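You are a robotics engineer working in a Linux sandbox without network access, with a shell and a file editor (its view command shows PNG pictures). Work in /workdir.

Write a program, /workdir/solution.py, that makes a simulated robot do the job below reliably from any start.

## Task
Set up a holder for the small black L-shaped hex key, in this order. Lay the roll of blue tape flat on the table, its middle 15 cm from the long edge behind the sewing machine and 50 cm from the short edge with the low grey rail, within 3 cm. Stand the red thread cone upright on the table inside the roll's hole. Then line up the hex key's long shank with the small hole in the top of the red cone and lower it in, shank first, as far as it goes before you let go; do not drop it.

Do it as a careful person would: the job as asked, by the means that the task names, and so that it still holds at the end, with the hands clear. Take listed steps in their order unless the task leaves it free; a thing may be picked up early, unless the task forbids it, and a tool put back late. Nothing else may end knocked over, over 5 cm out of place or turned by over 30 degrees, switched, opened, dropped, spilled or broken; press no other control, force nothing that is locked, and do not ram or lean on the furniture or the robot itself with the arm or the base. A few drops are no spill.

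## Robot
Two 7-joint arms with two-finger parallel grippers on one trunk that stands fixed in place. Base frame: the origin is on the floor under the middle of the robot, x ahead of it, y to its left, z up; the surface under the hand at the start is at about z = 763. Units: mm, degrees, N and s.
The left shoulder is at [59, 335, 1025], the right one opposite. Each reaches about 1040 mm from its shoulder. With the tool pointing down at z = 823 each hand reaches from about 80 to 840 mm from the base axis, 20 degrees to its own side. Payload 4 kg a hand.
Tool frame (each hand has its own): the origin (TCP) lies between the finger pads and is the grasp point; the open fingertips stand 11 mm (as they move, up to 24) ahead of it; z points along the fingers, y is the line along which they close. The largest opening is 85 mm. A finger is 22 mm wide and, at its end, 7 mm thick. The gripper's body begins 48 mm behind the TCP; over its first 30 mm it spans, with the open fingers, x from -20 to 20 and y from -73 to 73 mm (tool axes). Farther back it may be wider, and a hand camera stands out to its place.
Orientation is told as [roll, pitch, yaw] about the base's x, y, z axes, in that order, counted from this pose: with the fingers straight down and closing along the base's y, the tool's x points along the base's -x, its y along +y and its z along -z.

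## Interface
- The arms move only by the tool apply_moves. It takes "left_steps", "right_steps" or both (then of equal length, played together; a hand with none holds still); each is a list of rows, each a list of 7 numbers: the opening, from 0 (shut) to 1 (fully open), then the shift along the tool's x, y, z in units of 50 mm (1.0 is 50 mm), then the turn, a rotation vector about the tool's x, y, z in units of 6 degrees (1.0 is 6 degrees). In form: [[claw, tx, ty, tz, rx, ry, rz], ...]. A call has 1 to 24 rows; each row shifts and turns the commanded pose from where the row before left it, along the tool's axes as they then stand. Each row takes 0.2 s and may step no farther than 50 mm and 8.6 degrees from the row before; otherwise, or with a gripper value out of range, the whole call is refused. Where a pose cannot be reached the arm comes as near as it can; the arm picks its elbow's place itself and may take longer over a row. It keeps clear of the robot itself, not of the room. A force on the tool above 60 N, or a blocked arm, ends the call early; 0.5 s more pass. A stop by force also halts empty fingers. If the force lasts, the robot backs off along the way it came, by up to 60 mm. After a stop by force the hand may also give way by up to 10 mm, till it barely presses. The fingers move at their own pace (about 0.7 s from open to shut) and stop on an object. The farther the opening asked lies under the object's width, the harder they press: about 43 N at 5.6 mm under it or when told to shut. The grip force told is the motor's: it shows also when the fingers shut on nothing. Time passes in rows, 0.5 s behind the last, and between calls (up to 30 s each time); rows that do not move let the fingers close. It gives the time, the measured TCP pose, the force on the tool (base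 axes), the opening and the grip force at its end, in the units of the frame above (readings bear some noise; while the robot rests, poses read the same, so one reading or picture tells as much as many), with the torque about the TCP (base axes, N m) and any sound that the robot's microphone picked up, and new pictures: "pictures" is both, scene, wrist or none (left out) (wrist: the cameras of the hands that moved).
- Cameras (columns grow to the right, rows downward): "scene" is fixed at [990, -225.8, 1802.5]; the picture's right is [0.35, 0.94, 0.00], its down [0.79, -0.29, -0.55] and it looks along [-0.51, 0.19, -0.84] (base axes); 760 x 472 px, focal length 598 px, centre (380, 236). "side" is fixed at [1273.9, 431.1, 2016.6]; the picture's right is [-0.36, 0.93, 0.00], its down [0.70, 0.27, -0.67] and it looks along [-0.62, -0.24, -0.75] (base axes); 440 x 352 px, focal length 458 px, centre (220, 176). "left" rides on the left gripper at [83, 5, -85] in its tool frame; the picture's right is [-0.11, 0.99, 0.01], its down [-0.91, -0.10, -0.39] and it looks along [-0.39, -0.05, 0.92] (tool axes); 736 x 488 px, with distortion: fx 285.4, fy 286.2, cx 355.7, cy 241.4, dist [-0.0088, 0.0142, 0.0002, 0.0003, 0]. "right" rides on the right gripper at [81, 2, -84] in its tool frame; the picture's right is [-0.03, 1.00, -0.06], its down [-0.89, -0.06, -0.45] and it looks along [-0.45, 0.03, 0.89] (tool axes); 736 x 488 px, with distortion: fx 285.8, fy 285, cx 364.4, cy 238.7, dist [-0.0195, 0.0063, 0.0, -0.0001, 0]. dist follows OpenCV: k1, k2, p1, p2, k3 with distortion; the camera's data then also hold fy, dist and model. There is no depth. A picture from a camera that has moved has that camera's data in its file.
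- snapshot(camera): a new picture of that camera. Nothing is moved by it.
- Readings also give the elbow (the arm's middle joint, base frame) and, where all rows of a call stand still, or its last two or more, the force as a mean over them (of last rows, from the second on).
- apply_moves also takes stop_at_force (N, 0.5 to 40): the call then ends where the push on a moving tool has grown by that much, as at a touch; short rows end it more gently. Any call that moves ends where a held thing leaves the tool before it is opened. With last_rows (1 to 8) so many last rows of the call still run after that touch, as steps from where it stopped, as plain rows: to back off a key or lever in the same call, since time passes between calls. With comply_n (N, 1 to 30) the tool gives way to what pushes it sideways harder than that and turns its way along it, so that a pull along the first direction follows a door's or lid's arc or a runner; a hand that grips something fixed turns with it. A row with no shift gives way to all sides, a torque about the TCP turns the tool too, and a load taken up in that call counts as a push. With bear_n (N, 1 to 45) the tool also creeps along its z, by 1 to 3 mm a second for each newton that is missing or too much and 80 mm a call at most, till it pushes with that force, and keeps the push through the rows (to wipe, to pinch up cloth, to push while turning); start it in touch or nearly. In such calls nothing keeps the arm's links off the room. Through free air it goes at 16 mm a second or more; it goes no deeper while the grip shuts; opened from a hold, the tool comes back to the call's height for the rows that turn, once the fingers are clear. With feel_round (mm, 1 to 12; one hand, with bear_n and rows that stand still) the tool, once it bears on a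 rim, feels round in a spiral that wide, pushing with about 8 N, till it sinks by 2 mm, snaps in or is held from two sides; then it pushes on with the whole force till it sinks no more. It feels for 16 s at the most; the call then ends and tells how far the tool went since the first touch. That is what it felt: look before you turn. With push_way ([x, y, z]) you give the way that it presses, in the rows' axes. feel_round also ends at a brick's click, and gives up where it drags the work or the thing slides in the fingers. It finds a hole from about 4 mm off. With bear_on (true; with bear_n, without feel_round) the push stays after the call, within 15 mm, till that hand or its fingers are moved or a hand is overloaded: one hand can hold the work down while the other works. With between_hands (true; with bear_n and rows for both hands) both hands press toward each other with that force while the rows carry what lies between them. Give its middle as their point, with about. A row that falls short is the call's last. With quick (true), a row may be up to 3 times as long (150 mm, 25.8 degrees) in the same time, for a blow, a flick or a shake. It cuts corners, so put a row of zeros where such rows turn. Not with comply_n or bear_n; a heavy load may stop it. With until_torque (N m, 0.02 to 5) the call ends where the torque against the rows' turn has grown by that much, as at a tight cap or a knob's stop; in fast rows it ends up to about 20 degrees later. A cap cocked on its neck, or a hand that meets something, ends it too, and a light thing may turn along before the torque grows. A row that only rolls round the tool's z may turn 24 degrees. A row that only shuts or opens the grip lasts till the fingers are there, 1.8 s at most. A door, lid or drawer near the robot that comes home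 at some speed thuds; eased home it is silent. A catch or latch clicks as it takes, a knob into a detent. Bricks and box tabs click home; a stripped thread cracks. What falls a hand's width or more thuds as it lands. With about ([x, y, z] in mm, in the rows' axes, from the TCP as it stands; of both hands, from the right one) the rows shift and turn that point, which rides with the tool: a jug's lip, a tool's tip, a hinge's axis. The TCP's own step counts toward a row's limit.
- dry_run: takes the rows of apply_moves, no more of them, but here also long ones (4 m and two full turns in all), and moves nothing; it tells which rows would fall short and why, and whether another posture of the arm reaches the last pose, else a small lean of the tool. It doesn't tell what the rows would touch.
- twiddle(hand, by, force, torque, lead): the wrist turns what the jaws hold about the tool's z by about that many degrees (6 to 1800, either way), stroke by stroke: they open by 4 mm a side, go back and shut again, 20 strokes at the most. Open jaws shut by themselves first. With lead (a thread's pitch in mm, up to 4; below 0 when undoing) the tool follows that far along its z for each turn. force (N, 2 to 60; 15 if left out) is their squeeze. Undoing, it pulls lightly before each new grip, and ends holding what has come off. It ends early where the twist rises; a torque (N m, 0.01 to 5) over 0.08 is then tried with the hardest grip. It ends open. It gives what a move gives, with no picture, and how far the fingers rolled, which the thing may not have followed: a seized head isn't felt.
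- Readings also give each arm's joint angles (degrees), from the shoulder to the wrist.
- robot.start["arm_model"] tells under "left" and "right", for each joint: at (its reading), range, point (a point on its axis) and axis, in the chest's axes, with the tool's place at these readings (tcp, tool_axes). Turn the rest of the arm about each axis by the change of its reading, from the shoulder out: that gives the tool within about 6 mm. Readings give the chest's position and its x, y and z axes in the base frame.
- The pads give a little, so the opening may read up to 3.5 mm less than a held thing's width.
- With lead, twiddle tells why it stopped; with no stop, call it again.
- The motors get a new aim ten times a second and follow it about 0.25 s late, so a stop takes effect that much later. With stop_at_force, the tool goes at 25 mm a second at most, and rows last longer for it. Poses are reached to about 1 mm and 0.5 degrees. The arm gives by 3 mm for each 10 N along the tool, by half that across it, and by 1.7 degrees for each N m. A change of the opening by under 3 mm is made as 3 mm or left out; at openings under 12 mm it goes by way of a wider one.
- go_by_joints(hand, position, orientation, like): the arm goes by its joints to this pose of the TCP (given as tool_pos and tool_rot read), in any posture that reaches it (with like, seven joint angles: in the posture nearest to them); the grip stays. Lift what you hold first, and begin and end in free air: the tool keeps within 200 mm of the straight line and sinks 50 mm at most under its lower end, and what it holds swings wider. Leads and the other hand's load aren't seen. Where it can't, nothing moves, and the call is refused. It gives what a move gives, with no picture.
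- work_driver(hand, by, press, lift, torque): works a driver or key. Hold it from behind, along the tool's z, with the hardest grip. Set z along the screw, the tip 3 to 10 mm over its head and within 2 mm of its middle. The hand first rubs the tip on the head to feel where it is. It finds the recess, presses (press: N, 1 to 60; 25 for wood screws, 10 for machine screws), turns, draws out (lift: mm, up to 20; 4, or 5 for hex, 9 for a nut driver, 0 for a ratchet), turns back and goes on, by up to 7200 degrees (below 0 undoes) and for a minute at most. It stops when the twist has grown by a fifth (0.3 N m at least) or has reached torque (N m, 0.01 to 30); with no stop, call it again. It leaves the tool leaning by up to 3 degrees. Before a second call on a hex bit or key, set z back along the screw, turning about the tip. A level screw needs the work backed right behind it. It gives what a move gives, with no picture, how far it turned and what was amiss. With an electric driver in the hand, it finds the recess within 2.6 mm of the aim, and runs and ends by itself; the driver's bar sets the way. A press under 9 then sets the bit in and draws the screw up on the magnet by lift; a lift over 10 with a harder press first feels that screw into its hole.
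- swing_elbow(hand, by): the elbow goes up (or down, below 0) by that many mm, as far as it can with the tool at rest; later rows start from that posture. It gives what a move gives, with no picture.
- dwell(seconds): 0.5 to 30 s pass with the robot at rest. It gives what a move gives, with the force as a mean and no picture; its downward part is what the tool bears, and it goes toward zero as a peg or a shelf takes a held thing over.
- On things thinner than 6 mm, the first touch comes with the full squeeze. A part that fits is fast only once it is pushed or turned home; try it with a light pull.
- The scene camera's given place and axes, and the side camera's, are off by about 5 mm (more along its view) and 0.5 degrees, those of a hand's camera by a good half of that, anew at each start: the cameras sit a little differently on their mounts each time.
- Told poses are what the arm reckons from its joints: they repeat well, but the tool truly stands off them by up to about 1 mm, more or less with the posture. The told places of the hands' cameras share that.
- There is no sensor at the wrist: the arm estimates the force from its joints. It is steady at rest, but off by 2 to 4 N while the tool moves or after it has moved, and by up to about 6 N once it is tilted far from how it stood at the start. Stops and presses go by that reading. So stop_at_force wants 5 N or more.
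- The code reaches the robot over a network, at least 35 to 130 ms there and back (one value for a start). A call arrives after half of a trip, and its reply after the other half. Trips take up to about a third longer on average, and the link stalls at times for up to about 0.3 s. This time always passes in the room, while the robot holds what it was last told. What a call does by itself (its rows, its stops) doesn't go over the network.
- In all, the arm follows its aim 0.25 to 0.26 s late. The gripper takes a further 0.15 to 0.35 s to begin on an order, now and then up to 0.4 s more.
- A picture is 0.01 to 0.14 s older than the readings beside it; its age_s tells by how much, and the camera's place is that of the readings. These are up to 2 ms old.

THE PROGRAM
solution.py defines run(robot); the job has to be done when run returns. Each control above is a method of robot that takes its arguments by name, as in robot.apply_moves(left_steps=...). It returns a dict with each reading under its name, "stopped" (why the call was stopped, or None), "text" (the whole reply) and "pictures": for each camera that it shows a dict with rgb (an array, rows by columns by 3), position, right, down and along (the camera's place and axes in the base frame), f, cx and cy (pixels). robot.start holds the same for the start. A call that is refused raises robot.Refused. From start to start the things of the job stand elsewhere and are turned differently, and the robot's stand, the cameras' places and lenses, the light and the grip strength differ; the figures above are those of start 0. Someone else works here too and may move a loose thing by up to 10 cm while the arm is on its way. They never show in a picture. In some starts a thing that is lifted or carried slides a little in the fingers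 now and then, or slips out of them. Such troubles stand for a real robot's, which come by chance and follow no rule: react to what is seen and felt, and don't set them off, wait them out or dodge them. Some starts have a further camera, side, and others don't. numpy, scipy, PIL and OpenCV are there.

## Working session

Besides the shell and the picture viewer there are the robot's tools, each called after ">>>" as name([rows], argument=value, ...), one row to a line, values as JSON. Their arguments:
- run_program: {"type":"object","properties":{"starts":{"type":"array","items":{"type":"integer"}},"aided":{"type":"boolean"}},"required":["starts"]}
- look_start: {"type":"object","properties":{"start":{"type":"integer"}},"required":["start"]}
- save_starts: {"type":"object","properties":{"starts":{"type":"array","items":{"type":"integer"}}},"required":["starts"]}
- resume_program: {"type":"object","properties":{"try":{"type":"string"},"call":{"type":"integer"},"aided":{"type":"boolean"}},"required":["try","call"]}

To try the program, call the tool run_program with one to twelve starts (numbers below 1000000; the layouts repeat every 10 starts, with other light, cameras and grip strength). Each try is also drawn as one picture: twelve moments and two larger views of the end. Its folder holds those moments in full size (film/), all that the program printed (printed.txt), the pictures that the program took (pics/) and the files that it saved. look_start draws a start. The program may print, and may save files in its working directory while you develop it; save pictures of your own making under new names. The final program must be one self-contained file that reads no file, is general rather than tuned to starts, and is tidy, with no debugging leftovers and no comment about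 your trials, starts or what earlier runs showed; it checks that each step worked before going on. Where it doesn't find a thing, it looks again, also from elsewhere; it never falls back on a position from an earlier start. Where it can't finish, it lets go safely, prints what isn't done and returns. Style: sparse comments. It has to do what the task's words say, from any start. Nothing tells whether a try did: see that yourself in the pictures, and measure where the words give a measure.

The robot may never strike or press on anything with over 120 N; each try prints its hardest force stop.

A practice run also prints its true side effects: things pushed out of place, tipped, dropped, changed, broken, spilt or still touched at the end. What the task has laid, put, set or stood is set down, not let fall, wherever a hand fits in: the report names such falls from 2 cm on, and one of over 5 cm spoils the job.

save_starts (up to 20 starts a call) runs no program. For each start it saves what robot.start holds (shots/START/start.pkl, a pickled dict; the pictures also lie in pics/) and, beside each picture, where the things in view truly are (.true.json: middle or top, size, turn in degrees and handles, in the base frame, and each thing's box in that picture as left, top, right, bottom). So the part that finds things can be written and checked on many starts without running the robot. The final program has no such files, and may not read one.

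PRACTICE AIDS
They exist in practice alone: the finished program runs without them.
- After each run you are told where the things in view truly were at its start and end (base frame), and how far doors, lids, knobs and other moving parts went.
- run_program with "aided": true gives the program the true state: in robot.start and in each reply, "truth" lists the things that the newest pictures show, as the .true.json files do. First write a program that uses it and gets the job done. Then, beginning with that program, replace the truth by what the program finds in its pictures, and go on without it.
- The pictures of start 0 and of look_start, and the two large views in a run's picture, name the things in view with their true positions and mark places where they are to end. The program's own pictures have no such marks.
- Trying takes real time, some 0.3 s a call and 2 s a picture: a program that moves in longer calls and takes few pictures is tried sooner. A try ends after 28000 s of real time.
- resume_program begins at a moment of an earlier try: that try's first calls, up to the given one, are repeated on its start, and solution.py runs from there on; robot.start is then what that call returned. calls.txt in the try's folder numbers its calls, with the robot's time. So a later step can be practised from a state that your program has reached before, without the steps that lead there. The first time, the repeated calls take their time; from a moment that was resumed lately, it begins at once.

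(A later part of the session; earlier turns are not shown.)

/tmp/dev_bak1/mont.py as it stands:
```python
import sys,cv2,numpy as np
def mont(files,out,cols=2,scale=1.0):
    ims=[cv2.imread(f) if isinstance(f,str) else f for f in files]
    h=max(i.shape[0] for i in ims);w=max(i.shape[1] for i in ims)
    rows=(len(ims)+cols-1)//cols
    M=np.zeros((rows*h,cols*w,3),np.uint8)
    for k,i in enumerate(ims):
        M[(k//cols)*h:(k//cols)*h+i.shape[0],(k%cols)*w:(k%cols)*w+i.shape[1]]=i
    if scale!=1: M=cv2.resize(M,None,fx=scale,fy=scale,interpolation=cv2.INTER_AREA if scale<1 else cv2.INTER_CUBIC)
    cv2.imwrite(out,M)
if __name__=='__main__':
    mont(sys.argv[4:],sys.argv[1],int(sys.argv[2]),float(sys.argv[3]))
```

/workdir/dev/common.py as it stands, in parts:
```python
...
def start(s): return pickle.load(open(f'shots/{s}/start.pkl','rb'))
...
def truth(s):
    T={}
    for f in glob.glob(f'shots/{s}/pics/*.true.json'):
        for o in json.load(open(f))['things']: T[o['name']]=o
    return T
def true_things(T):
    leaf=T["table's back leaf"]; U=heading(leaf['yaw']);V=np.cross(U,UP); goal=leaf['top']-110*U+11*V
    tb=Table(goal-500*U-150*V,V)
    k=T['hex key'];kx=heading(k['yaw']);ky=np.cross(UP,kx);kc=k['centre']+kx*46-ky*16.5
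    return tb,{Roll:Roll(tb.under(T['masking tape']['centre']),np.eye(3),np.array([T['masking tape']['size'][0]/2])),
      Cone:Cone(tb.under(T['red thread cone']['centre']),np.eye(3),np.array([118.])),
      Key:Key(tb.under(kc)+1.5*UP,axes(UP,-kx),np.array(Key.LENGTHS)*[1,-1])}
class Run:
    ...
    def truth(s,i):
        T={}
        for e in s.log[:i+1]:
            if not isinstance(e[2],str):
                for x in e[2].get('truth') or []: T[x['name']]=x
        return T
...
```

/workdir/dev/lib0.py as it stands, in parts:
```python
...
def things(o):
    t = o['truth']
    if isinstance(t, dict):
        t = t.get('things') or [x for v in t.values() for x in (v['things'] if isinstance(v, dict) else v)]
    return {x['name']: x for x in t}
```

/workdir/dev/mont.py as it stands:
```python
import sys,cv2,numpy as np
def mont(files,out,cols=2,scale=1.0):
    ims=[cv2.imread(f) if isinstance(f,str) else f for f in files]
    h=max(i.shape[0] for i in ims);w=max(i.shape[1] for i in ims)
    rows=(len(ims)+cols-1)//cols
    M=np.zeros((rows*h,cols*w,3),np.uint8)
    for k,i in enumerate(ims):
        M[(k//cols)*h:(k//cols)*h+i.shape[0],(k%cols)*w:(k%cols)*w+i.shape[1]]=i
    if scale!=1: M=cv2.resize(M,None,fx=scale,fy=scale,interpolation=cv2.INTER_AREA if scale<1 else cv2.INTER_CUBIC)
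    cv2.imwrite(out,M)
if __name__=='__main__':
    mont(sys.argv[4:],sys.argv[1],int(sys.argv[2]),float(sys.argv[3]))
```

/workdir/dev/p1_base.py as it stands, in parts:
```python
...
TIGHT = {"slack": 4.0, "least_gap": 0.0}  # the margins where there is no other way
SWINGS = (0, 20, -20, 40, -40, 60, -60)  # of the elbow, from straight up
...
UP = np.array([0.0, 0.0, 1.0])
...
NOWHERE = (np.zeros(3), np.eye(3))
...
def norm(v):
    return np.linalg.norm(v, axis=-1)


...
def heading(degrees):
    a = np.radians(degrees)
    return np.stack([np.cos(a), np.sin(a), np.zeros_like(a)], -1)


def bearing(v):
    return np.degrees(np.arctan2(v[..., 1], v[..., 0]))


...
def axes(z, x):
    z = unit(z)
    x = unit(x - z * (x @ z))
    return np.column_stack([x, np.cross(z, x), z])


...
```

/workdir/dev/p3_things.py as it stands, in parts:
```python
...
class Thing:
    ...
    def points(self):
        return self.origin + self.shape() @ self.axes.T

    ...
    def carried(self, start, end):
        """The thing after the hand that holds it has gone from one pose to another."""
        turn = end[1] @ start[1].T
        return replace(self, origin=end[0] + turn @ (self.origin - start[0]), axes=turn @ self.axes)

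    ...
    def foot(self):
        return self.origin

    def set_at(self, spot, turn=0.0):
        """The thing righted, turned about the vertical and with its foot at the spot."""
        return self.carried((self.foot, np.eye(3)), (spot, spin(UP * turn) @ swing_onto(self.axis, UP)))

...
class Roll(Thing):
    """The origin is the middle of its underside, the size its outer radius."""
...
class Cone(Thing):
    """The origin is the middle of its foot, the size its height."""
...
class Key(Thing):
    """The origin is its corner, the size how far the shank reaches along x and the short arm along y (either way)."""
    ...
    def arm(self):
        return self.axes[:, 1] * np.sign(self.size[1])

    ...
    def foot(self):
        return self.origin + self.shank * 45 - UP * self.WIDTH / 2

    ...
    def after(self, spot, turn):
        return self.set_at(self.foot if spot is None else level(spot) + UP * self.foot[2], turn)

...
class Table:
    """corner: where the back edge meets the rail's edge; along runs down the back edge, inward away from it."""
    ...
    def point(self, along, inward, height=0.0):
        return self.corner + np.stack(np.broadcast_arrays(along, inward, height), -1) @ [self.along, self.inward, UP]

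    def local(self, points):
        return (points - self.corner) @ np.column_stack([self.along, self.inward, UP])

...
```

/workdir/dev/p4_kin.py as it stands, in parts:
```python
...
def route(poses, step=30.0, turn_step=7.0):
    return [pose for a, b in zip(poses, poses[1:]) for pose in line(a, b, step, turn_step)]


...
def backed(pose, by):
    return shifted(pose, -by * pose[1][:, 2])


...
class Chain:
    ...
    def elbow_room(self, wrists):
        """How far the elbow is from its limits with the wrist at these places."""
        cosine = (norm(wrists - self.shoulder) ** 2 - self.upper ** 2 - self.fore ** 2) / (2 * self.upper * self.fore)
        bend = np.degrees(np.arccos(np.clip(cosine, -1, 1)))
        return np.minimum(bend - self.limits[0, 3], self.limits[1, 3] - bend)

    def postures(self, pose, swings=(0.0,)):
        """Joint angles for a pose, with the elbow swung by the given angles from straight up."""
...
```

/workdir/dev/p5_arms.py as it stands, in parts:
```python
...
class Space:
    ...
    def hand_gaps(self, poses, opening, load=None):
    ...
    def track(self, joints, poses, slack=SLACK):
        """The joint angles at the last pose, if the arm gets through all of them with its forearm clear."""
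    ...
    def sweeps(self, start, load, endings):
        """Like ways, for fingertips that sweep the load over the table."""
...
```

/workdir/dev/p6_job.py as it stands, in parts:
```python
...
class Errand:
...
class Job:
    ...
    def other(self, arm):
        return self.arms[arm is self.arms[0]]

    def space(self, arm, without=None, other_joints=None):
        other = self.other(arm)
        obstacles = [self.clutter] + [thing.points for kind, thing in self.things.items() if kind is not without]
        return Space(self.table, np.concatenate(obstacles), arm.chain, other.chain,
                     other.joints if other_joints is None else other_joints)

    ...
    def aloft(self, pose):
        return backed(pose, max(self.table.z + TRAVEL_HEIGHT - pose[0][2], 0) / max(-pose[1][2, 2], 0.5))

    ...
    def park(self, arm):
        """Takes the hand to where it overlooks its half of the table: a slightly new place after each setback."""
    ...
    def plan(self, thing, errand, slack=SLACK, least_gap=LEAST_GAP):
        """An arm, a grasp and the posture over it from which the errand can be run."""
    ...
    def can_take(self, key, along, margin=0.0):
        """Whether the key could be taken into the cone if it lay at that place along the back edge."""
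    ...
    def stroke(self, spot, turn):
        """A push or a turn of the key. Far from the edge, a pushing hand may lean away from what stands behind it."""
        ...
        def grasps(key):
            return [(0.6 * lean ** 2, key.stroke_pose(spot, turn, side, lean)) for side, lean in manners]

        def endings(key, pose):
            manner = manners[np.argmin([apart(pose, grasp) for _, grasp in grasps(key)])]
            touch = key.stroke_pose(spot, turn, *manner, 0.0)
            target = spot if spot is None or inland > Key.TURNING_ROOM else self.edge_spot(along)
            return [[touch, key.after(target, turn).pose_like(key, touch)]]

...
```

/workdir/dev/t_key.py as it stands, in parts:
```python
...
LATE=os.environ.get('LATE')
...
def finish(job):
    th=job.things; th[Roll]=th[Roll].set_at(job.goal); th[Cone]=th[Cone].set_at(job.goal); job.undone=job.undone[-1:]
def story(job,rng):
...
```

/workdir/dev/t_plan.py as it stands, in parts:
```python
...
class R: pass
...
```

>>> run_program(starts=[162,163,165,166], aided=true)

```text
start 162: the program ran to its end; ended at 479 s after 274 calls; force stops 0; side effects: none; picture: runs/034_start162/film.png
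truly, at the start (base frame, mm): masking tape middle [476.0, 206.0, 768.0], turned 108.0 degrees; table's back leaf top [362.0, 120.0, 757.0], turned 89.0 degrees; red thread cone middle [331.0, 270.0, 816.0], turned 120.0 degrees; hex key middle [332.0, -113.0, 758.0], turned -104.0 degrees; blue thread cone middle [386.0, 380.0, 816.0], turned 117.0 degrees; brown thread cone middle [579.0, 548.0, 843.0], turned 89.0 degrees; brown patch middle [643.0, -156.0, 859.0], its own corners [[708.0, -217.0, 859.0], [691.0, -82.0, 859.0], [580.0, -96.0, 859.0], [596.0, -230.0, 859.0]], 100% lying open; brown patch middle [645.0, -157.0, 856.0], its own corners [[708.0, -216.0, 856.0], [699.0, -87.0, 856.0], [586.0, -91.0, 856.0], [591.0, -226.0, 856.0]], 100% lying open; brown patch middle [646.0, -157.0, 858.0], its own corners [[702.0, -226.0, 858.0], [709.0, -96.0, 858.0], [591.0, -88.0, 858.0], [589.0, -224.0, 858.0]], 100% lying open; tied bundle of patches middle [641.0, -157.0, 839.0], turned 91.0 degrees; winder latch middle [836.0, 295.0, 1019.0], turned to 0.0 degrees (shut 0.0, open 22.0); tied bundle of patches middle [644.0, -155.0, 807.0], turned 92.0 degrees; gold bobbin middle [838.0, 271.0, 1021.0], turned 89.0 degrees; bobbin winder spindle middle [838.0, 271.0, 1016.0], turned to 0.0 degrees (shut 0.0, open 360.0); tied bundle of patches middle [643.0, -154.0, 774.0], turned 92.0 degrees; brown thread cone middle [614.0, 638.0, 843.0], turned 89.0 degrees
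truly, at the end (base frame, mm): masking tape middle [367.0, 12.0, 768.0], turned 102.0 degrees; table's back leaf top [362.0, 120.0, 757.0], turned 89.0 degrees; red thread cone middle [368.0, 13.0, 816.0], turned 89.0 degrees; hex key middle [348.0, 13.0, 831.0], turned -1.0 degrees; blue thread cone middle [386.0, 380.0, 816.0], turned 117.0 degrees; brown thread cone middle [579.0, 548.0, 843.0], turned 89.0 degrees; brown patch middle [643.0, -156.0, 859.0], its own corners [[708.0, -217.0, 859.0], [691.0, -82.0, 859.0], [580.0, -96.0, 859.0], [596.0, -230.0, 859.0]], 100% lying open; brown patch middle [645.0, -157.0, 856.0], its own corners [[708.0, -216.0, 856.0], [699.0, -87.0, 856.0], [586.0, -91.0, 856.0], [591.0, -226.0, 856.0]], 100% lying open; brown patch middle [646.0, -157.0, 858.0], its own corners [[702.0, -226.0, 858.0], [709.0, -96.0, 858.0], [591.0, -88.0, 858.0], [589.0, -224.0, 858.0]], 100% lying open; tied bundle of patches middle [641.0, -157.0, 839.0], turned 91.0 degrees; brown patch middle [623.0, -348.0, 775.0], its own corners [[645.0, -433.0, 775.0], [703.0, -311.0, 775.0], [601.0, -263.0, 775.0], [543.0, -385.0, 776.0]], 100% lying open; brown patch middle [624.0, -350.0, 774.0], its own corners [[650.0, -434.0, 774.0], [702.0, -309.0, 774.0], [591.0, -269.0, 774.0], [546.0, -391.0, 774.0]], 100% lying open; tied bundle of patches middle [627.0, -349.0, 765.0], turned 62.0 degrees; tied bundle of patches middle [644.0, -155.0, 807.0], turned 92.0 degrees
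truly, parts that move: winder latch turns from 0 (shut) to 22 (open) degrees: 0 at the start, 0 to 0 on the way, 0 at the end; bobbin winder spindle turns from 0 (shut) to 360 (open) degrees: 0 at the start, 0 to 0 on the way, 0 at the end; foot lifter lever turns from 0 (shut) to 80 (open) degrees: 80 at the start, 80 to 80 on the way, 80 at the end; foot pressure knob turns from -180 (shut) to 180 (open) degrees: 0 at the start, 0 to 0 on the way, 0 at the end; presser foot slides from 0 (shut) to 12 (open) mm: 12 at the start, 12 to 12 on the way, 12 at the end; bobbin slide plate slides from 0 (shut) to 50 (open) mm: 0 at the start, 0 to 0 on the way, 0 at the end
Setback: the roll is not in the fingers
Setback: the red cone is not in the fingers
Setback: the hex key is not in the fingers
The holder is set up, with the key in it.

start 163: the program ran to its end; ended at 493 s after 320 calls; force stops 0; side effects: none; picture: runs/034_start163/film.png
truly, at the start (base frame, mm): masking tape middle [733.0, 197.0, 770.0], turned 108.0 degrees; table's back leaf top [621.0, 147.0, 758.0], turned 92.0 degrees; red thread cone middle [532.0, 157.0, 817.0], turned 130.0 degrees; hex key middle [581.0, -180.0, 760.0], turned -29.0 degrees; blue thread cone middle [653.0, 409.0, 817.0], turned 129.0 degrees
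truly, at the end (base frame, mm): masking tape middle [630.0, 41.0, 770.0], turned 148.0 degrees; table's back leaf top [621.0, 147.0, 758.0], turned 92.0 degrees; red thread cone middle [628.0, 42.0, 817.0], turned -179.0 degrees; hex key middle [604.0, 41.0, 833.0], turned 3.0 degrees; blue thread cone middle [653.0, 409.0, 817.0], turned 129.0 degrees; brown thread cone middle [817.0, 584.0, 844.0], turned 92.0 degrees; brown patch middle [916.0, -116.0, 861.0], its own corners [[983.0, -173.0, 861.0], [960.0, -40.0, 861.0], [849.0, -58.0, 861.0], [872.0, -192.0, 861.0]], 100% lying open; brown patch middle [917.0, -116.0, 858.0], its own corners [[983.0, -173.0, 858.0], [968.0, -44.0, 858.0], [856.0, -53.0, 858.0], [867.0, -188.0, 858.0]], 100% lying open; brown patch middle [919.0, -116.0, 859.0], its own corners [[978.0, -182.0, 859.0], [978.0, -53.0, 859.0], [860.0, -51.0, 859.0], [865.0, -186.0, 859.0]], 100% lying open; tied bundle of patches middle [914.0, -117.0, 841.0], turned 93.0 degrees; brown patch middle [905.0, -308.0, 776.0], its own corners [[931.0, -392.0, 776.0], [983.0, -267.0, 776.0], [878.0, -224.0, 776.0], [827.0, -350.0, 776.0]], 100% lying open; brown patch middle [906.0, -310.0, 775.0], its own corners [[937.0, -392.0, 775.0], [982.0, -264.0, 775.0], [869.0, -231.0, 775.0], [830.0, -355.0, 775.0]], 100% lying open; tied bundle of patches middle [909.0, -309.0, 766.0], turned 64.0 degrees; tied bundle of patches middle [917.0, -114.0, 809.0], turned 95.0 degrees
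truly, parts that move: foot lifter lever turns from 0 (shut) to 80 (open) degrees: 80 at the start, 80 to 80 on the way, 80 at the end; foot pressure knob turns from -180 (shut) to 180 (open) degrees: 0 at the start, 0 to 0 on the way, 0 at the end; winder latch turns from 0 (shut) to 22 (open) degrees: 0 at the start, 0 to 0 on the way, 0 at the end; bobbin slide plate slides from 0 (shut) to 50 (open) mm: 0 at the start, 0 to 0 on the way, 0 at the end; handwheel turns from 0 (shut) to 360 (open) degrees: -0 at the start, -0 to -0 on the way, -0 at the end; stitch length dial turns from -90 (shut) to 90 (open) degrees: -30 at the start, -30 to -30 on the way, -30 at the end
Setback: the roll is not in the fingers
Setback: the red cone does not come down on the table
Setback: the hex key is not in the fingers
The holder is set up, with the key in it.

start 165: the program ran to its end; ended at 559 s after 313 calls; force stops 0; side effects: none; picture: runs/034_start165/film.png
truly, at the start (base frame, mm): masking tape middle [418.0, 43.0, 773.0], turned 156.0 degrees; table's back leaf top [435.0, 123.0, 761.0], turned 89.0 degrees; red thread cone middle [565.0, 276.0, 820.0], turned -168.0 degrees; hex key middle [350.0, -317.0, 762.0], turned 175.0 degrees; blue thread cone middle [476.0, 382.0, 820.0], turned 107.0 degrees; brown patch middle [715.0, -155.0, 863.0], its own corners [[779.0, -215.0, 863.0], [763.0, -81.0, 863.0], [652.0, -94.0, 863.0], [667.0, -228.0, 863.0]], 100% lying open; brown patch middle [717.0, -155.0, 860.0], its own corners [[779.0, -215.0, 860.0], [771.0, -86.0, 860.0], [659.0, -89.0, 860.0], [662.0, -224.0, 860.0]], 100% lying open; brown patch middle [718.0, -155.0, 862.0], its own corners [[774.0, -224.0, 862.0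], [781.0, -95.0, 862.0], [663.0, -86.0, 862.0], [661.0, -222.0, 862.0]], 100% lying open; tied bundle of patches middle [713.0, -155.0, 843.0], turned 90.0 degrees; tied bundle of patches middle [716.0, -153.0, 811.0], turned 92.0 degrees; tied bundle of patches middle [715.0, -152.0, 778.0], turned 91.0 degrees
truly, at the end (base frame, mm): masking tape middle [428.0, 28.0, 773.0], turned 158.0 degrees; table's back leaf top [435.0, 123.0, 761.0], turned 89.0 degrees; red thread cone middle [428.0, 30.0, 820.0], turned 169.0 degrees; hex key middle [406.0, 20.0, 836.0], turned 23.0 degrees; blue thread cone middle [476.0, 382.0, 820.0], turned 107.0 degrees; brown thread cone middle [653.0, 550.0, 847.0], turned 89.0 degrees; brown patch middle [715.0, -155.0, 863.0], its own corners [[779.0, -215.0, 863.0], [763.0, -81.0, 863.0], [652.0, -94.0, 863.0], [667.0, -228.0, 863.0]], 100% lying open; brown patch middle [717.0, -155.0, 860.0], its own corners [[779.0, -215.0, 860.0], [771.0, -86.0, 860.0], [659.0, -89.0, 860.0], [662.0, -224.0, 860.0]], 100% lying open; brown patch middle [718.0, -155.0, 862.0], its own corners [[774.0, -224.0, 862.0], [781.0, -95.0, 862.0], [663.0, -86.0, 862.0], [661.0, -222.0, 862.0]], 100% lying open; tied bundle of patches middle [713.0, -155.0, 843.0], turned 90.0 degrees; brown patch middle [696.0, -346.0, 779.0], its own corners [[717.0, -431.0, 779.0], [776.0, -309.0, 779.0], [674.0, -260.0, 779.0], [615.0, -383.0, 779.0]], 100% lying open; brown patch middle [696.0, -347.0, 778.0], its own corners [[722.0, -431.0, 778.0], [774.0, -306.0, 778.0], [663.0, -267.0, 778.0], [618.0, -388.0, 778.0]], 100% lying open; tied bundle of patches middle [698.0, -347.0, 769.0], turned 61.0 degrees; tied bundle of patches middle [716.0, -153.0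, 811.0], turned 92.0 degrees
truly, parts that move: foot lifter lever turns from 0 (shut) to 80 (open) degrees: 80 at the start, 80 to 80 on the way, 80 at the end; winder latch turns from 0 (shut) to 22 (open) degrees: 0 at the start, 0 to 0 on the way, 0 at the end; foot pressure knob turns from -180 (shut) to 180 (open) degrees: 0 at the start, 0 to 0 on the way, 0 at the end; presser foot slides from 0 (shut) to 12 (open) mm: 12 at the start, 12 to 12 on the way, 12 at the end; thread take-up lever turns from -2 (shut) to 58 (open) degrees: 0 at the start, 0 to 0 on the way, 0 at the end; stitch length dial turns from -90 (shut) to 90 (open) degrees: -30 at the start, -30 to -30 on the way, -30 at the end; bobbin slide plate slides from 0 (shut) to 50 (open) mm: 0 at the start, 0 to 0 on the way, 0 at the end
Setback: the roll is not in the fingers
Setback: the red cone is not in the fingers
Setback: the hex key is not in the fingers
The holder is set up, with the key in it.

start 166: the program ran to its end; ended at 592 s after 311 calls; force stops 0; side effects: none; picture: runs/034_start166/film.png
truly, at the start (base frame, mm): masking tape middle [338.0, 21.0, 766.0], turned -111.0 degrees; table's back leaf top [360.0, 65.0, 755.0], turned 88.0 degrees; red thread cone middle [452.0, 156.0, 814.0], turned -100.0 degrees; hex key middle [461.0, -204.0, 756.0], turned -125.0 degrees; blue thread cone middle [394.0, 324.0, 814.0], turned 128.0 degrees; gold bobbin middle [838.0, 207.0, 1019.0], turned 88.0 degrees; brown thread cone middle [584.0, 488.0, 841.0], turned 88.0 degrees; brown patch middle [636.0, -217.0, 856.0], its own corners [[699.0, -279.0, 856.0], [685.0, -144.0, 856.0], [573.0, -155.0, 856.0], [587.0, -290.0, 856.0]], 100%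 lying open; winder latch middle [837.0, 231.0, 1016.0], turned to 0.0 degrees (shut 0.0, open 22.0); brown patch middle [638.0, -218.0, 854.0], its own corners [[699.0, -278.0, 854.0], [693.0, -149.0, 854.0], [580.0, -151.0, 854.0], [582.0, -286.0, 854.0]], 100% lying open; brown patch middle [639.0, -218.0, 855.0], its own corners [[693.0, -288.0, 855.0], [702.0, -158.0, 855.0], [585.0, -148.0, 855.0], [581.0, -284.0, 855.0]], 100% lying open; tied bundle of patches middle [634.0, -218.0, 836.0], turned 89.0 degrees
truly, at the end (base frame, mm): masking tape middle [361.0, -43.0, 766.0], turned -80.0 degrees; table's back leaf top [360.0, 65.0, 755.0], turned 88.0 degrees; red thread cone middle [360.0, -41.0, 814.0], turned -98.0 degrees; hex key middle [334.0, -40.0, 829.0], turned -1.0 degrees; blue thread cone middle [394.0, 324.0, 814.0], turned 128.0 degrees; brown thread cone middle [584.0, 488.0, 841.0], turned 88.0 degrees; brown patch middle [636.0, -217.0, 856.0], its own corners [[699.0, -279.0, 856.0], [685.0, -144.0, 856.0], [573.0, -155.0, 856.0], [587.0, -290.0, 856.0]], 100% lying open; brown patch middle [638.0, -218.0, 854.0], its own corners [[699.0, -278.0, 854.0], [693.0, -149.0, 854.0], [580.0, -151.0, 854.0], [582.0, -286.0, 854.0]], 100% lying open; brown patch middle [639.0, -218.0, 855.0], its own corners [[693.0, -288.0, 855.0], [702.0, -158.0, 855.0], [585.0, -148.0, 855.0], [581.0, -284.0, 855.0]], 100% lying open; tied bundle of patches middle [634.0, -218.0, 836.0], turned 89.0 degrees; brown patch middle [612.0, -408.0, 772.0], its own corners [[633.0, -494.0, 772.0], [693.0, -372.0, 772.0], [591.0, -322.0, 772.0], [532.0, -444.0, 772.0]], 100% lying open; brown patch middle [613.0, -410.0, 770.0], its own corners [[638.0, -494.0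, 770.0], [692.0, -370.0, 770.0], [581.0, -329.0, 770.0], [535.0, -450.0, 770.0]], 100% lying open; tied bundle of patches middle [616.0, -409.0, 762.0], turned 61.0 degrees; tied bundle of patches middle [637.0, -216.0, 804.0], turned 91.0 degrees
truly, parts that move: winder latch turns from 0 (shut) to 22 (open) degrees: 0 at the start, 0 to 0 on the way, 0 at the end; foot lifter lever turns from 0 (shut) to 80 (open) degrees: 80 at the start, 80 to 80 on the way, 80 at the end; foot pressure knob turns from -180 (shut) to 180 (open) degrees: 0 at the start, 0 to 0 on the way, 0 at the end; presser foot slides from 0 (shut) to 12 (open) mm: 12 at the start, 12 to 12 on the way, 12 at the end
Setback: the roll is not in the fingers
Setback: the red cone is not in the fingers
Setback: the hex key is not in the fingers
The holder is set up, with the key in it.
```

```bash
cd /workdir && cat dev/t_key.py && ls dev && cat dev/fake.py 2>/dev/null | head -80; python - <<'EOF'
exec(open('dev/common.py').read())
for s in range(10):
    T={}
    for k in (s,s+10,s+20,s+30): T.update(truth(k))
    tb,th=true_things(T)
    b=tb.local(np.array(T['blue thread cone']['centre'])) if 'blue thread cone' in T else np.zeros(3)
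    print(s,'robot',tb.local(np.zeros(3))[:2].round(),'yaw',round(bearing(tb.inward)),'roll',tb.local(th[Roll].origin)[:2].round(),'cone',tb.local(th[Cone].origin)[:2].round(),'key',tb.local(th[Key].foot)[:2].round(),'blue',b[:2].round())
EOF
```

```text
src=open('dev/t_plan.py').read(); exec(src[:src.index('def show')])
import os
LATE=os.environ.get('LATE')
def prep(s):
    job=mkjob(s); th=job.things
    if LATE: finish(job)
    return job
def finish(job):
    th=job.things; th[Roll]=th[Roll].set_at(job.goal); th[Cone]=th[Cone].set_at(job.goal); job.undone=job.undone[-1:]
def story(job,rng):
    tb=job.table; out=[]; t=time.time(); job=copy(job); job.things=dict(job.things)
    for _ in range(12):
        key=job.things[Key]; out.append('(%.0f,%.0f,%.0f)'%(*tb.local(key.foot)[:2],turn_between(key.arm,-tb.inward)))
        if len(job.undone)>1 and job.key_is_ready(): finish(job); out.append('READY')
        for e in (job.key_errands if len(job.undone)==1 else job.next_stroke)(key):
            p=job.plan(key,e)
            if not p and (p:=job.plan(key,e,**TIGHT)): out.append('tight')
            if p: break
        else: out.append('NONE'); break
        arm,g,q=p; out.append(arm.side[0]+('' if e.lift or e.opening>40 else 'DRAG'))
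        if e.lift: out.append('TAKE'); break
        (a,b),=e.endings(key,g); k=key.carried(a,b)
        job.things[Key]=k.set_at(k.foot+k.shank*rng.normal()*2.5+k.arm*rng.normal()*1.3,rng.normal()*1.5)
    return ' '.join(out)+' %.0fs'%(time.time()-t)
if __name__=='__main__':
  N=int(sys.argv[1])
  for s in map(int,sys.argv[2:]):
    job=prep(s); tb=job.table; k0=job.things[Key]; rng=np.random.default_rng(s)
    for n in range(N):
        k=replace(k0,size=k0.size*[1,-1 if n==1 else 1])
        while n>1:
            k=k0.set_at(k0.foot+heading(rng.uniform(0,360))*rng.uniform(40,100),rng.uniform(-60,60))
            if tb.local(k.points)[:,1].min()>0 and cKDTree(np.concatenate([job.clutter,job.things[Roll].points,job.things[Cone].points])).query(k.points)[0].min()>8: break
        job.things[Key]=k
        print(s,story(job,rng),flush=True)
brief.sh
build.sh
clutter.npy
common.py
e1.py
e2.py
ed.py
few.py
kin0.py
lib0.py
m1.png
m2.png
m3.png
mont.py
o.png
p1_base.py
p2_view.py
p3_things.py
p4_kin.py
p5_arms.py
p6_job.py
pk.py
res.sh
slip.py
sum.sh
t1.py
t2.py
t3.py
t_bias.py
t_cal.py
t_cam.py
t_cam2.py
t_clut.py
t_cone.py
t_dbg.py
t_find.py
t_fing.py
t_fp.py
t_ins.py
t_key.py
t_kfp.py
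t_kin.py
t_plan.py
t_prof.py
t_rail.py
t_rail2.py
t_rail3.py
t_real.py
t_seat.py
t_strokes.py
t_trk.py
t_why.py
tail.py
v1
v2
view0.py
x_cage.py
x_drag.py
x_grip.py
x_rake.py
z.png
zoom.py
0 robot [ 564. -257.] yaw 5 roll [713. 245.] cone [620.  76.] key [456. 271.] blue [862. 170.]
1 robot [  61. -357.] yaw -45 roll [537. 165.] cone [783.  57.] key [266.  41.] blue [0. 0.]
2 robot [ 484. -221.] yaw -1 roll [698. 251.] cone [759. 105.] key [379.  97.] blue [870. 158.]
3 robot [ 485. -487.] yaw 2 roll [656. 253.] cone [623.  50.] key [270.  80.] blue [871. 180.]
4 robot [ 563. -216.] yaw -3 roll [526.  79.] cone [861.  63.] key [323. 278.] blue [865. 176.]
5 robot [ 479. -294.] yaw -1 roll [530. 123.] cone [765. 266.] key [185.  62.] blue [870. 175.]
6 robot [ 532. -219.] yaw -2 roll [565. 119.] cone [704. 228.] key [353. 235.] blue [870. 164.]
7 robot [ 474. -265.] yaw 1 roll [533. 186.] cone [664.  43.] key [302. 127.] blue [880. 178.]
8 robot [ 503. -245.] yaw -2 roll [727. 117.] cone [605. 141.] key [318.  97.] blue [860. 168.]
9 robot [ 550. -266.] yaw 3 roll [524. 234.] cone [751. 147.] key [188.  89.] blue [876. 160.]
```

```bash
cd /workdir && sed -n '1,/^def show/p' dev/t_plan.py
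```

```text
exec(open('dev/common.py').read())
class R: pass
def mkjob(s):
    r=R(); r.start=start(s); job=Job(r)
    job.table,job.things=true_things(truth(s))
    def travel(arm,pose,joints): arm.readings[arm.side+'_joint angles']=joints
    job.travel=travel
    for a in job.arms: job.park(a)
    job.clutter=job.table.point(*np.load('dev/clutter.npy').T)
    return job
def show(job,name,thing,grasps,endings):
```

```bash
cd /workdir && cat > dev/t_lay.py <<'EOF'
src=open('dev/t_key.py').read(); exec(src[:src.index("if __name__")])
CL=np.load('dev/clutter.npy')
def layout(seed):
    rng=np.random.default_rng(seed)
    r=R(); r.start=start(0); job=Job(r)
    kind=rng.random()
    if kind<0.7: ru,rv,yaw=rng.uniform(460,580),rng.uniform(-310,-205),rng.uniform(-6,6)
    elif kind<0.82: ru,rv,yaw=rng.uniform(460,580),rng.uniform(-520,-350),rng.uniform(-6,6)
    else:
        yaw=rng.choice([-45,-30,-15,15,30,45])+rng.uniform(-4,4); d=rng.uniform(480,690)
        ru,rv=520+d*np.sin(np.radians(yaw))+rng.uniform(-40,40),130-d*np.cos(np.radians(yaw))
    V=heading(yaw);U=np.cross(UP,V)
    tb=job.table=Table(-ru*U-rv*V+UP*rng.uniform(751,765),V)
    job.clutter=tb.point(*CL.T)
    th={}
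    for kind in (Roll,Cone,Key):
        while True:
            if kind is Roll: t=Roll(tb.point(rng.uniform(490,760),rng.uniform(65,270)),np.eye(3),np.array([rng.uniform(53,59)]))
            elif kind is Cone: t=Cone(tb.point(rng.uniform(590,880),rng.uniform(40,280)),np.eye(3),np.array([118.]))
            else:
                t=Key(tb.point(0,0,1.5),axes(UP,heading(rng.uniform(0,360))),np.array(Key.LENGTHS)*[1,-1 if rng.random()<0.85 else 1])
                t=t.set_at(tb.point(rng.uniform(170,470),rng.uniform(35,290)))
                if tb.local(t.points)[:,1].min()<-3: continue
            if cKDTree(np.concatenate([job.clutter]+[o.points for o in th.values()])[:,:2]).query(t.points[:,:2])[0].min()>20 and all(norm(o.foot-t.foot)>70 for o in th.values()): break
        th[kind]=t
    job.things=th
    def travel(arm,pose,joints): arm.readings[arm.side+'_joint angles']=joints
    job.travel=travel
    for a in job.arms: job.park(a)
    return job,rng,'rob(%.0f,%.0f,%.0f) roll%s cone%s%s'%(ru,rv,yaw,tb.local(th[Roll].origin)[:2].round(),tb.local(th[Cone].origin)[:2].round(),' MIRR' if th[Key].size[1]>0 else '')
def can(job,kind,endings):
    e=Errand(kind.grasps,endings,kind.OPENING,kind.LIFT)
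    return job.plan(job.things[kind],e) or job.plan(job.things[kind],e,**TIGHT)
if __name__=='__main__':
  for seed in range(int(sys.argv[1]),int(sys.argv[2])):
    job,rng,txt=layout(seed)
    s=story(job,rng)
    if 'TAKE' not in s and 'READY' not in s:
        j=copy(job); j.things=dict(job.things); j.takeable={}; finish(j); s+=' LATE '+story(j,rng)
    job.things.pop(Key)
    a=can(job,Roll,partial(job.onto,[job.goal])); job.things[Roll]=job.things[Roll].set_at(job.goal)
    b=can(job,Cone,partial(job.onto,[job.goal]))
    c=b or can(job,Cone,job.aside)
    print(seed,'OK' if 'TAKE' in s and a and c else 'BAD',txt,'roll',a and a[0].side,'cone',b and b[0].side,bool(c),s,flush=True)
EOF
export OMP_NUM_THREADS=1
(timeout 560 python dev/t_lay.py 0 60 > /tmp/l1.txt 2>&1 &) ; timeout 560 python dev/t_lay.py 60 120 > /tmp/l2.txt 2>&1; cat /tmp/l1.txt /tmp/l2.txt | cut -d' ' -f2 | sort | uniq -c; grep -hv ' OK ' /tmp/l1.txt /tmp/l2.txt
```

```text
      7 BAD
     77 OK
29 BAD rob(521,-255,-3) roll[496. 146.] cone[597.  97.] roll right cone left True (398,283,90) NONE 20s LATE (398,283,90) NONE 18s
64 BAD rob(911,-279,42) roll[756. 193.] cone[600. 140.] roll left cone left True (405,210,110) NONE 2s LATE (405,210,110) NONE 2s
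79 BAD rob(851,-194,48) roll[619. 142.] cone[770. 163.] roll left cone left True (182,278,96) NONE 1s LATE (182,278,96) NONE 2s
82 BAD rob(664,-539,13) roll[550. 128.] cone[694. 247.] roll left cone left True (319,229,-106) NONE 3s LATE (319,229,-106) NONE 2s
93 BAD rob(678,-423,15) roll[752. 155.] cone[599. 275.] roll left cone left True (378,252,-75) NONE 4s LATE (378,252,-75) NONE 5s
100 BAD rob(202,-205,-47) roll[703. 252.] cone[708. 134.] roll left cone left True (195,105,176) NONE 23s LATE (195,105,176) NONE 23s
101 BAD rob(826,-381,32) roll[725. 140.] cone[655. 233.] roll left cone left True (179,263,57) NONE 1s LATE (179,263,57) NONE 1s
```

```bash
cd /workdir && cat > dev/t_lay2.py <<'EOF'
src=open('dev/t_lay.py').read(); exec(src[:src.index("if __name__=='__main__':\n  for seed")])
for seed in map(int,sys.argv[1:]):
    job,rng,txt=layout(seed); key=job.things[Key]; tb=job.table
    print(seed,txt,'key base',key.foot.round(),'r',norm(key.foot[:2]).round(),'elbow room',[a.chain.elbow_room(key.foot+UP*(a.chain.hand+20)).round() for a in job.arms],
      'clutter gap',cKDTree(job.clutter).query(key.points)[0].min().round())
    print('  takeable',[a for a in range(120,900,20) if job.can_take(key,a)])
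    print('  twirls',[(t,bool(job.plan(key,job.stroke(None,t),**TIGHT))) for t in (-80,-40,40,80)])
    print('  pushes',[(d,bool(job.plan(key,job.stroke(key.foot+key.arm*d,0),**TIGHT))) for d in (-150,-60,60,150)],flush=True)
EOF
export OMP_NUM_THREADS=1
(python dev/t_lay2.py 29 64 79 82 > /tmp/l1.txt 2>&1 &) ; python dev/t_lay2.py 93 100 101 > /tmp/l2.txt 2>&1; sleep 30; cat /tmp/l1.txt /tmp/l2.txt
```

```text
29 rob(521,-255,-3) roll[496. 146.] cone[597.  97.] key base [ 532. -149.  753.] r 552.0 elbow room [np.float64(51.0), np.float64(29.0)] clutter gap 25.0
  takeable [360, 380, 400, 420, 440, 460, 480, 500, 520, 540, 560, 580, 600, 620, 640, 660]
  twirls [(-80, False), (-40, False), (40, False), (80, False)]
  pushes [(-150, False), (-60, False), (60, True), (150, True)]
64 rob(911,-279,42) roll[756. 193.] cone[600. 140.] key base [702. -54. 752.] r 704.0 elbow room [np.float64(17.0), np.float64(-18.0)] clutter gap 88.0
  takeable [120, 140, 160, 180, 200, 220, 240, 260, 280, 300, 320, 340, 360, 380, 400, 420, 440, 460, 480, 500, 520, 540, 560, 580, 600, 620, 640, 660, 680, 700, 720, 740, 760, 780, 800, 880]
  twirls [(-80, False), (-40, False), (40, False), (80, False)]
  pushes [(-150, False), (-60, False), (60, True), (150, True)]
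79 rob(851,-194,48) roll[619. 142.] cone[770. 163.] key base [814. -92. 753.] r 819.0 elbow room [np.float64(-18.0), np.float64(-18.0)] clutter gap 27.0
  takeable [120, 140, 160, 180, 200, 220, 240, 260, 280, 300, 320, 340, 360, 380, 400, 420, 440, 460, 480, 500, 520, 540, 560, 580, 600, 620, 640, 660, 680, 700, 720, 740, 760, 860, 880]
  twirls [(-80, False), (-40, False), (40, False), (80, False)]
  pushes [(-150, False), (-60, False), (60, False), (150, False)]
82 rob(664,-539,13) roll[550. 128.] cone[694. 247.] key base [ 825. -167.  764.] r 842.0 elbow room [np.float64(-18.0), np.float64(-18.0)] clutter gap 75.0
  takeable [120, 140, 160, 180, 200, 220, 240, 260, 280, 300, 320, 340, 360, 380, 400, 420, 440, 460, 480, 500, 520, 540, 560, 580, 600, 620, 640, 660, 680, 700, 720, 740, 760, 780, 800, 820, 840, 860, 880]
  twirls [(-80, False), (-40, False), (40, False), (80, False)]
  pushes [(-150, False), (-60, False), (60, False), (150, False)]
93 rob(678,-423,15) roll[752. 155.] cone[599. 275.] key base [ 729. -119.  752.] r 738.0 elbow room [np.float64(16.0), np.float64(-18.0)] clutter gap 46.0
  takeable [120, 140, 160, 180, 200, 220, 240, 260, 280, 300, 320, 340, 360, 380, 400, 420, 440, 460, 480, 500, 520, 540, 560, 580, 600, 620, 640, 660, 680, 700, 720, 740, 760, 780, 800, 820, 840, 860, 880]
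  twirls [(-80, False), (-40, False), (40, False), (80, False)]
  pushes [(-150, False), (-60, False), (60, True), (150, True)]
100 rob(202,-205,-47) roll[703. 252.] cone[708. 134.] key base [ 208. -231.  759.] r 311.0 elbow room [np.float64(-10.0), np.float64(58.0)] clutter gap 183.0
  takeable [120, 140, 160, 180, 200, 460, 480, 500, 520, 540, 560, 580, 600, 620, 640, 660, 680, 700, 720, 740, 760, 780, 800, 820, 840, 860, 880]
  twirls [(-80, False), (-40, False), (40, False), (80, False)]
  pushes [(-150, False), (-60, False), (60, False), (150, False)]
101 rob(826,-381,32) roll[725. 140.] cone[655. 233.] key base [ 890. -203.  764.] r 913.0 elbow room [np.float64(-18.0), np.float64(-18.0)] clutter gap 56.0
  takeable [120, 140, 160, 180, 200, 220, 240, 260, 280, 300, 320, 340, 360, 380, 400, 420, 440, 460, 480, 500, 520, 540, 560, 580, 600, 620, 640, 660, 680, 700, 720, 740, 760, 780, 800, 860, 880]
  twirls [(-80, False), (-40, False), (40, False), (80, False)]
  pushes [(-150, False), (-60, False), (60, False), (150, False)]
```

```bash
cd /workdir && cat > dev/t_lay3.py <<'EOF'
src=open('dev/t_lay.py').read(); exec(src[:src.index("if __name__=='__main__':\n  for seed")])
def why(job,key,e):
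    out=[]
    for arm in job.arms:
        sp=job.space(arm,Key,job.rests[job.other(arm)][1])
        for c,g in e.grasps(key):
            if not arm.chain.postures(g,SWINGS[:5]): out.append(arm.side[0]+':noik'); continue
            gap=sp.hand_gaps([backed(g,b) for b in (0,30,60,100)],e.opening).min()
            if gap<=0: out.append(arm.side[0]+':gap%.0f'%gap); continue
            en=job.aloft(g); P=arm.chain.postures(en,SWINGS)
            if not P: out.append(arm.side[0]+':noaloft'); continue
            P=[q for q in (sp.track(j,route([en,g,g]),4) for j in P) if q is not None]
            if not P: out.append(arm.side[0]+':nodesc'); continue
            W=list(sp.sweeps(g,key.carried(g,NOWHERE),e.endings(key,g)))
            if not W: out.append(arm.side[0]+':sweep'); continue
            out.append(arm.side[0]+(':OK' if any(sp.track(q,W[0][0]+route(W[0][1]),4) is not None for q in P) else ':track'))
    return ' '.join(out)
if __name__=='__main__':
  for seed in map(int,sys.argv[1:]):
    job,rng,txt=layout(seed); key=job.things[Key]; tb=job.table
    print(seed,txt)
    for t in (-60,60): print('  twirl',t,why(job,key,job.stroke(None,t)))
    for d in (-60,60): print('  push',d,why(job,key,job.stroke(key.foot+key.arm*d,0)))
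    for d in (-100,50,100,150):
        k=key.after(key.foot+key.arm*d,0); print('  at',tb.local(k.foot)[:2].round(),why(job,k,job.stroke(None,-90)),'|',why(job,k,job.stroke(None,90)))
EOF
OMP_NUM_THREADS=1 python dev/t_lay3.py 29 64 93 100; python -c "
import numpy as np
C=np.load('dev/clutter.npy')
for u in range(100,620,40):
    m=(abs(C[:,0]-u)<20)
    print(u,(C[m,1].min().round(),C[m,2].max().round()) if m.any() else None,end='; ')" | sed 's/np.float64//g'
```

```text
29 rob(521,-255,-3) roll[496. 146.] cone[597.  97.]
  twirl -60 r:sweep r:gap-29 l:sweep l:gap-29
  twirl 60 r:sweep r:sweep l:sweep l:sweep
  push -60 r:sweep r:gap-1 r:gap-9 r:sweep r:gap-1 r:gap-9 l:sweep l:gap-1 l:noik l:sweep l:gap-1 l:noik
  push 60 r:gap-9 r:gap-8 r:OK r:gap-9 r:gap-8 r:OK l:gap-9 l:gap-8 l:OK l:gap-9 l:gap-8 l:OK
  at [298. 284.] r:sweep r:gap-6 l:noik l:noik | r:sweep r:gap-29 l:noik l:noik
  at [448. 282.] r:OK r:gap-29 l:OK l:gap-29 | r:sweep r:OK l:sweep l:OK
  at [498. 282.] r:OK r:OK l:OK l:OK | r:sweep r:OK l:sweep l:OK
  at [548. 282.] r:OK r:OK l:OK l:OK | r:OK r:OK l:OK l:OK
64 rob(911,-279,42) roll[756. 193.] cone[600. 140.]
  twirl -60 r:noaloft r:noaloft l:noik l:noik
  twirl 60 r:noaloft r:noaloft l:noik l:noik
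  push -60 r:noaloft r:noaloft r:noaloft r:noaloft r:noaloft r:noaloft l:noik l:noik l:noik l:noik l:noik l:noik
  push 60 r:noaloft r:noaloft r:noaloft r:noaloft r:noaloft r:noaloft l:noik l:noaloft l:OK l:noik l:noaloft l:OK
  at [311. 176.] r:noaloft r:noaloft l:noik l:noik | r:noaloft r:noaloft l:noik l:noik
  at [452. 228.] r:noaloft r:noaloft l:noaloft l:noaloft | r:noaloft r:noaloft l:noaloft l:noaloft
  at [499. 245.] r:noaloft r:noaloft l:OK l:OK | r:noaloft r:noaloft l:OK l:sweep
  at [546. 262.] r:noaloft r:noaloft l:OK l:OK | r:noaloft r:noaloft l:OK l:sweep
93 rob(678,-423,15) roll[752. 155.] cone[599. 275.]
  twirl -60 r:noaloft r:noaloft l:noik l:noik
  twirl 60 r:gap-4 r:noaloft l:noik l:noik
  push -60 r:noaloft r:noaloft r:noik r:noaloft r:noaloft r:noik l:noik l:noik l:noik l:noik l:noik l:noik
  push 60 r:noaloft r:noaloft r:OK r:noaloft r:noaloft r:OK l:noik l:noik l:noik l:noik l:noik l:noik
  at [475. 278.] r:noik r:noik l:noik l:noik | r:noik r:noik l:noik l:noik
  at [330. 239.] r:noaloft r:noaloft l:noik l:noik | r:gap-8 r:noaloft l:noik l:noik
  at [282. 227.] r:noaloft r:noaloft l:noik l:noik | r:noaloft r:noaloft l:noik l:noik
  at [233. 214.] r:OK r:OK l:noik l:noik | r:OK r:OK l:noik l:noik
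100 rob(202,-205,-47) roll[703. 252.] cone[708. 134.]
  twirl -60 r:noik r:noik l:nodesc l:nodesc
  twirl 60 r:noik r:noik l:nodesc l:nodesc
  push -60 r:noik r:noik l:nodesc l:nodesc
  push 60 r:noik r:noik r:noik r:noik r:noik r:noik l:nodesc l:nodesc l:noaloft l:nodesc l:nodesc l:noaloft
  at [188.   5.] r:noik r:noik l:OK l:OK | r:noik r:noik l:track l:track
  at [198. 155.] r:noik r:noik l:nodesc l:nodesc | r:noik r:noik l:nodesc l:nodesc
  at [202. 205.] r:noik r:noik l:OK l:OK | r:noik r:noik l:track l:track
  at [205. 255.] r:sweep r:OK l:noaloft l:noaloft | r:OK r:gap-15 l:noaloft l:gap-15
100 ((325.0), (112.0)); 140 ((325.0), (112.0)); 180 ((335.0), (112.0)); 220 ((355.0), (112.0)); 260 ((360.0), (112.0)); 300 ((350.0), (112.0)); 340 ((350.0), (112.0)); 380 ((345.0), (112.0)); 420 ((360.0), (112.0)); 460 None; 500 None; 540 None; 580 None; 
```

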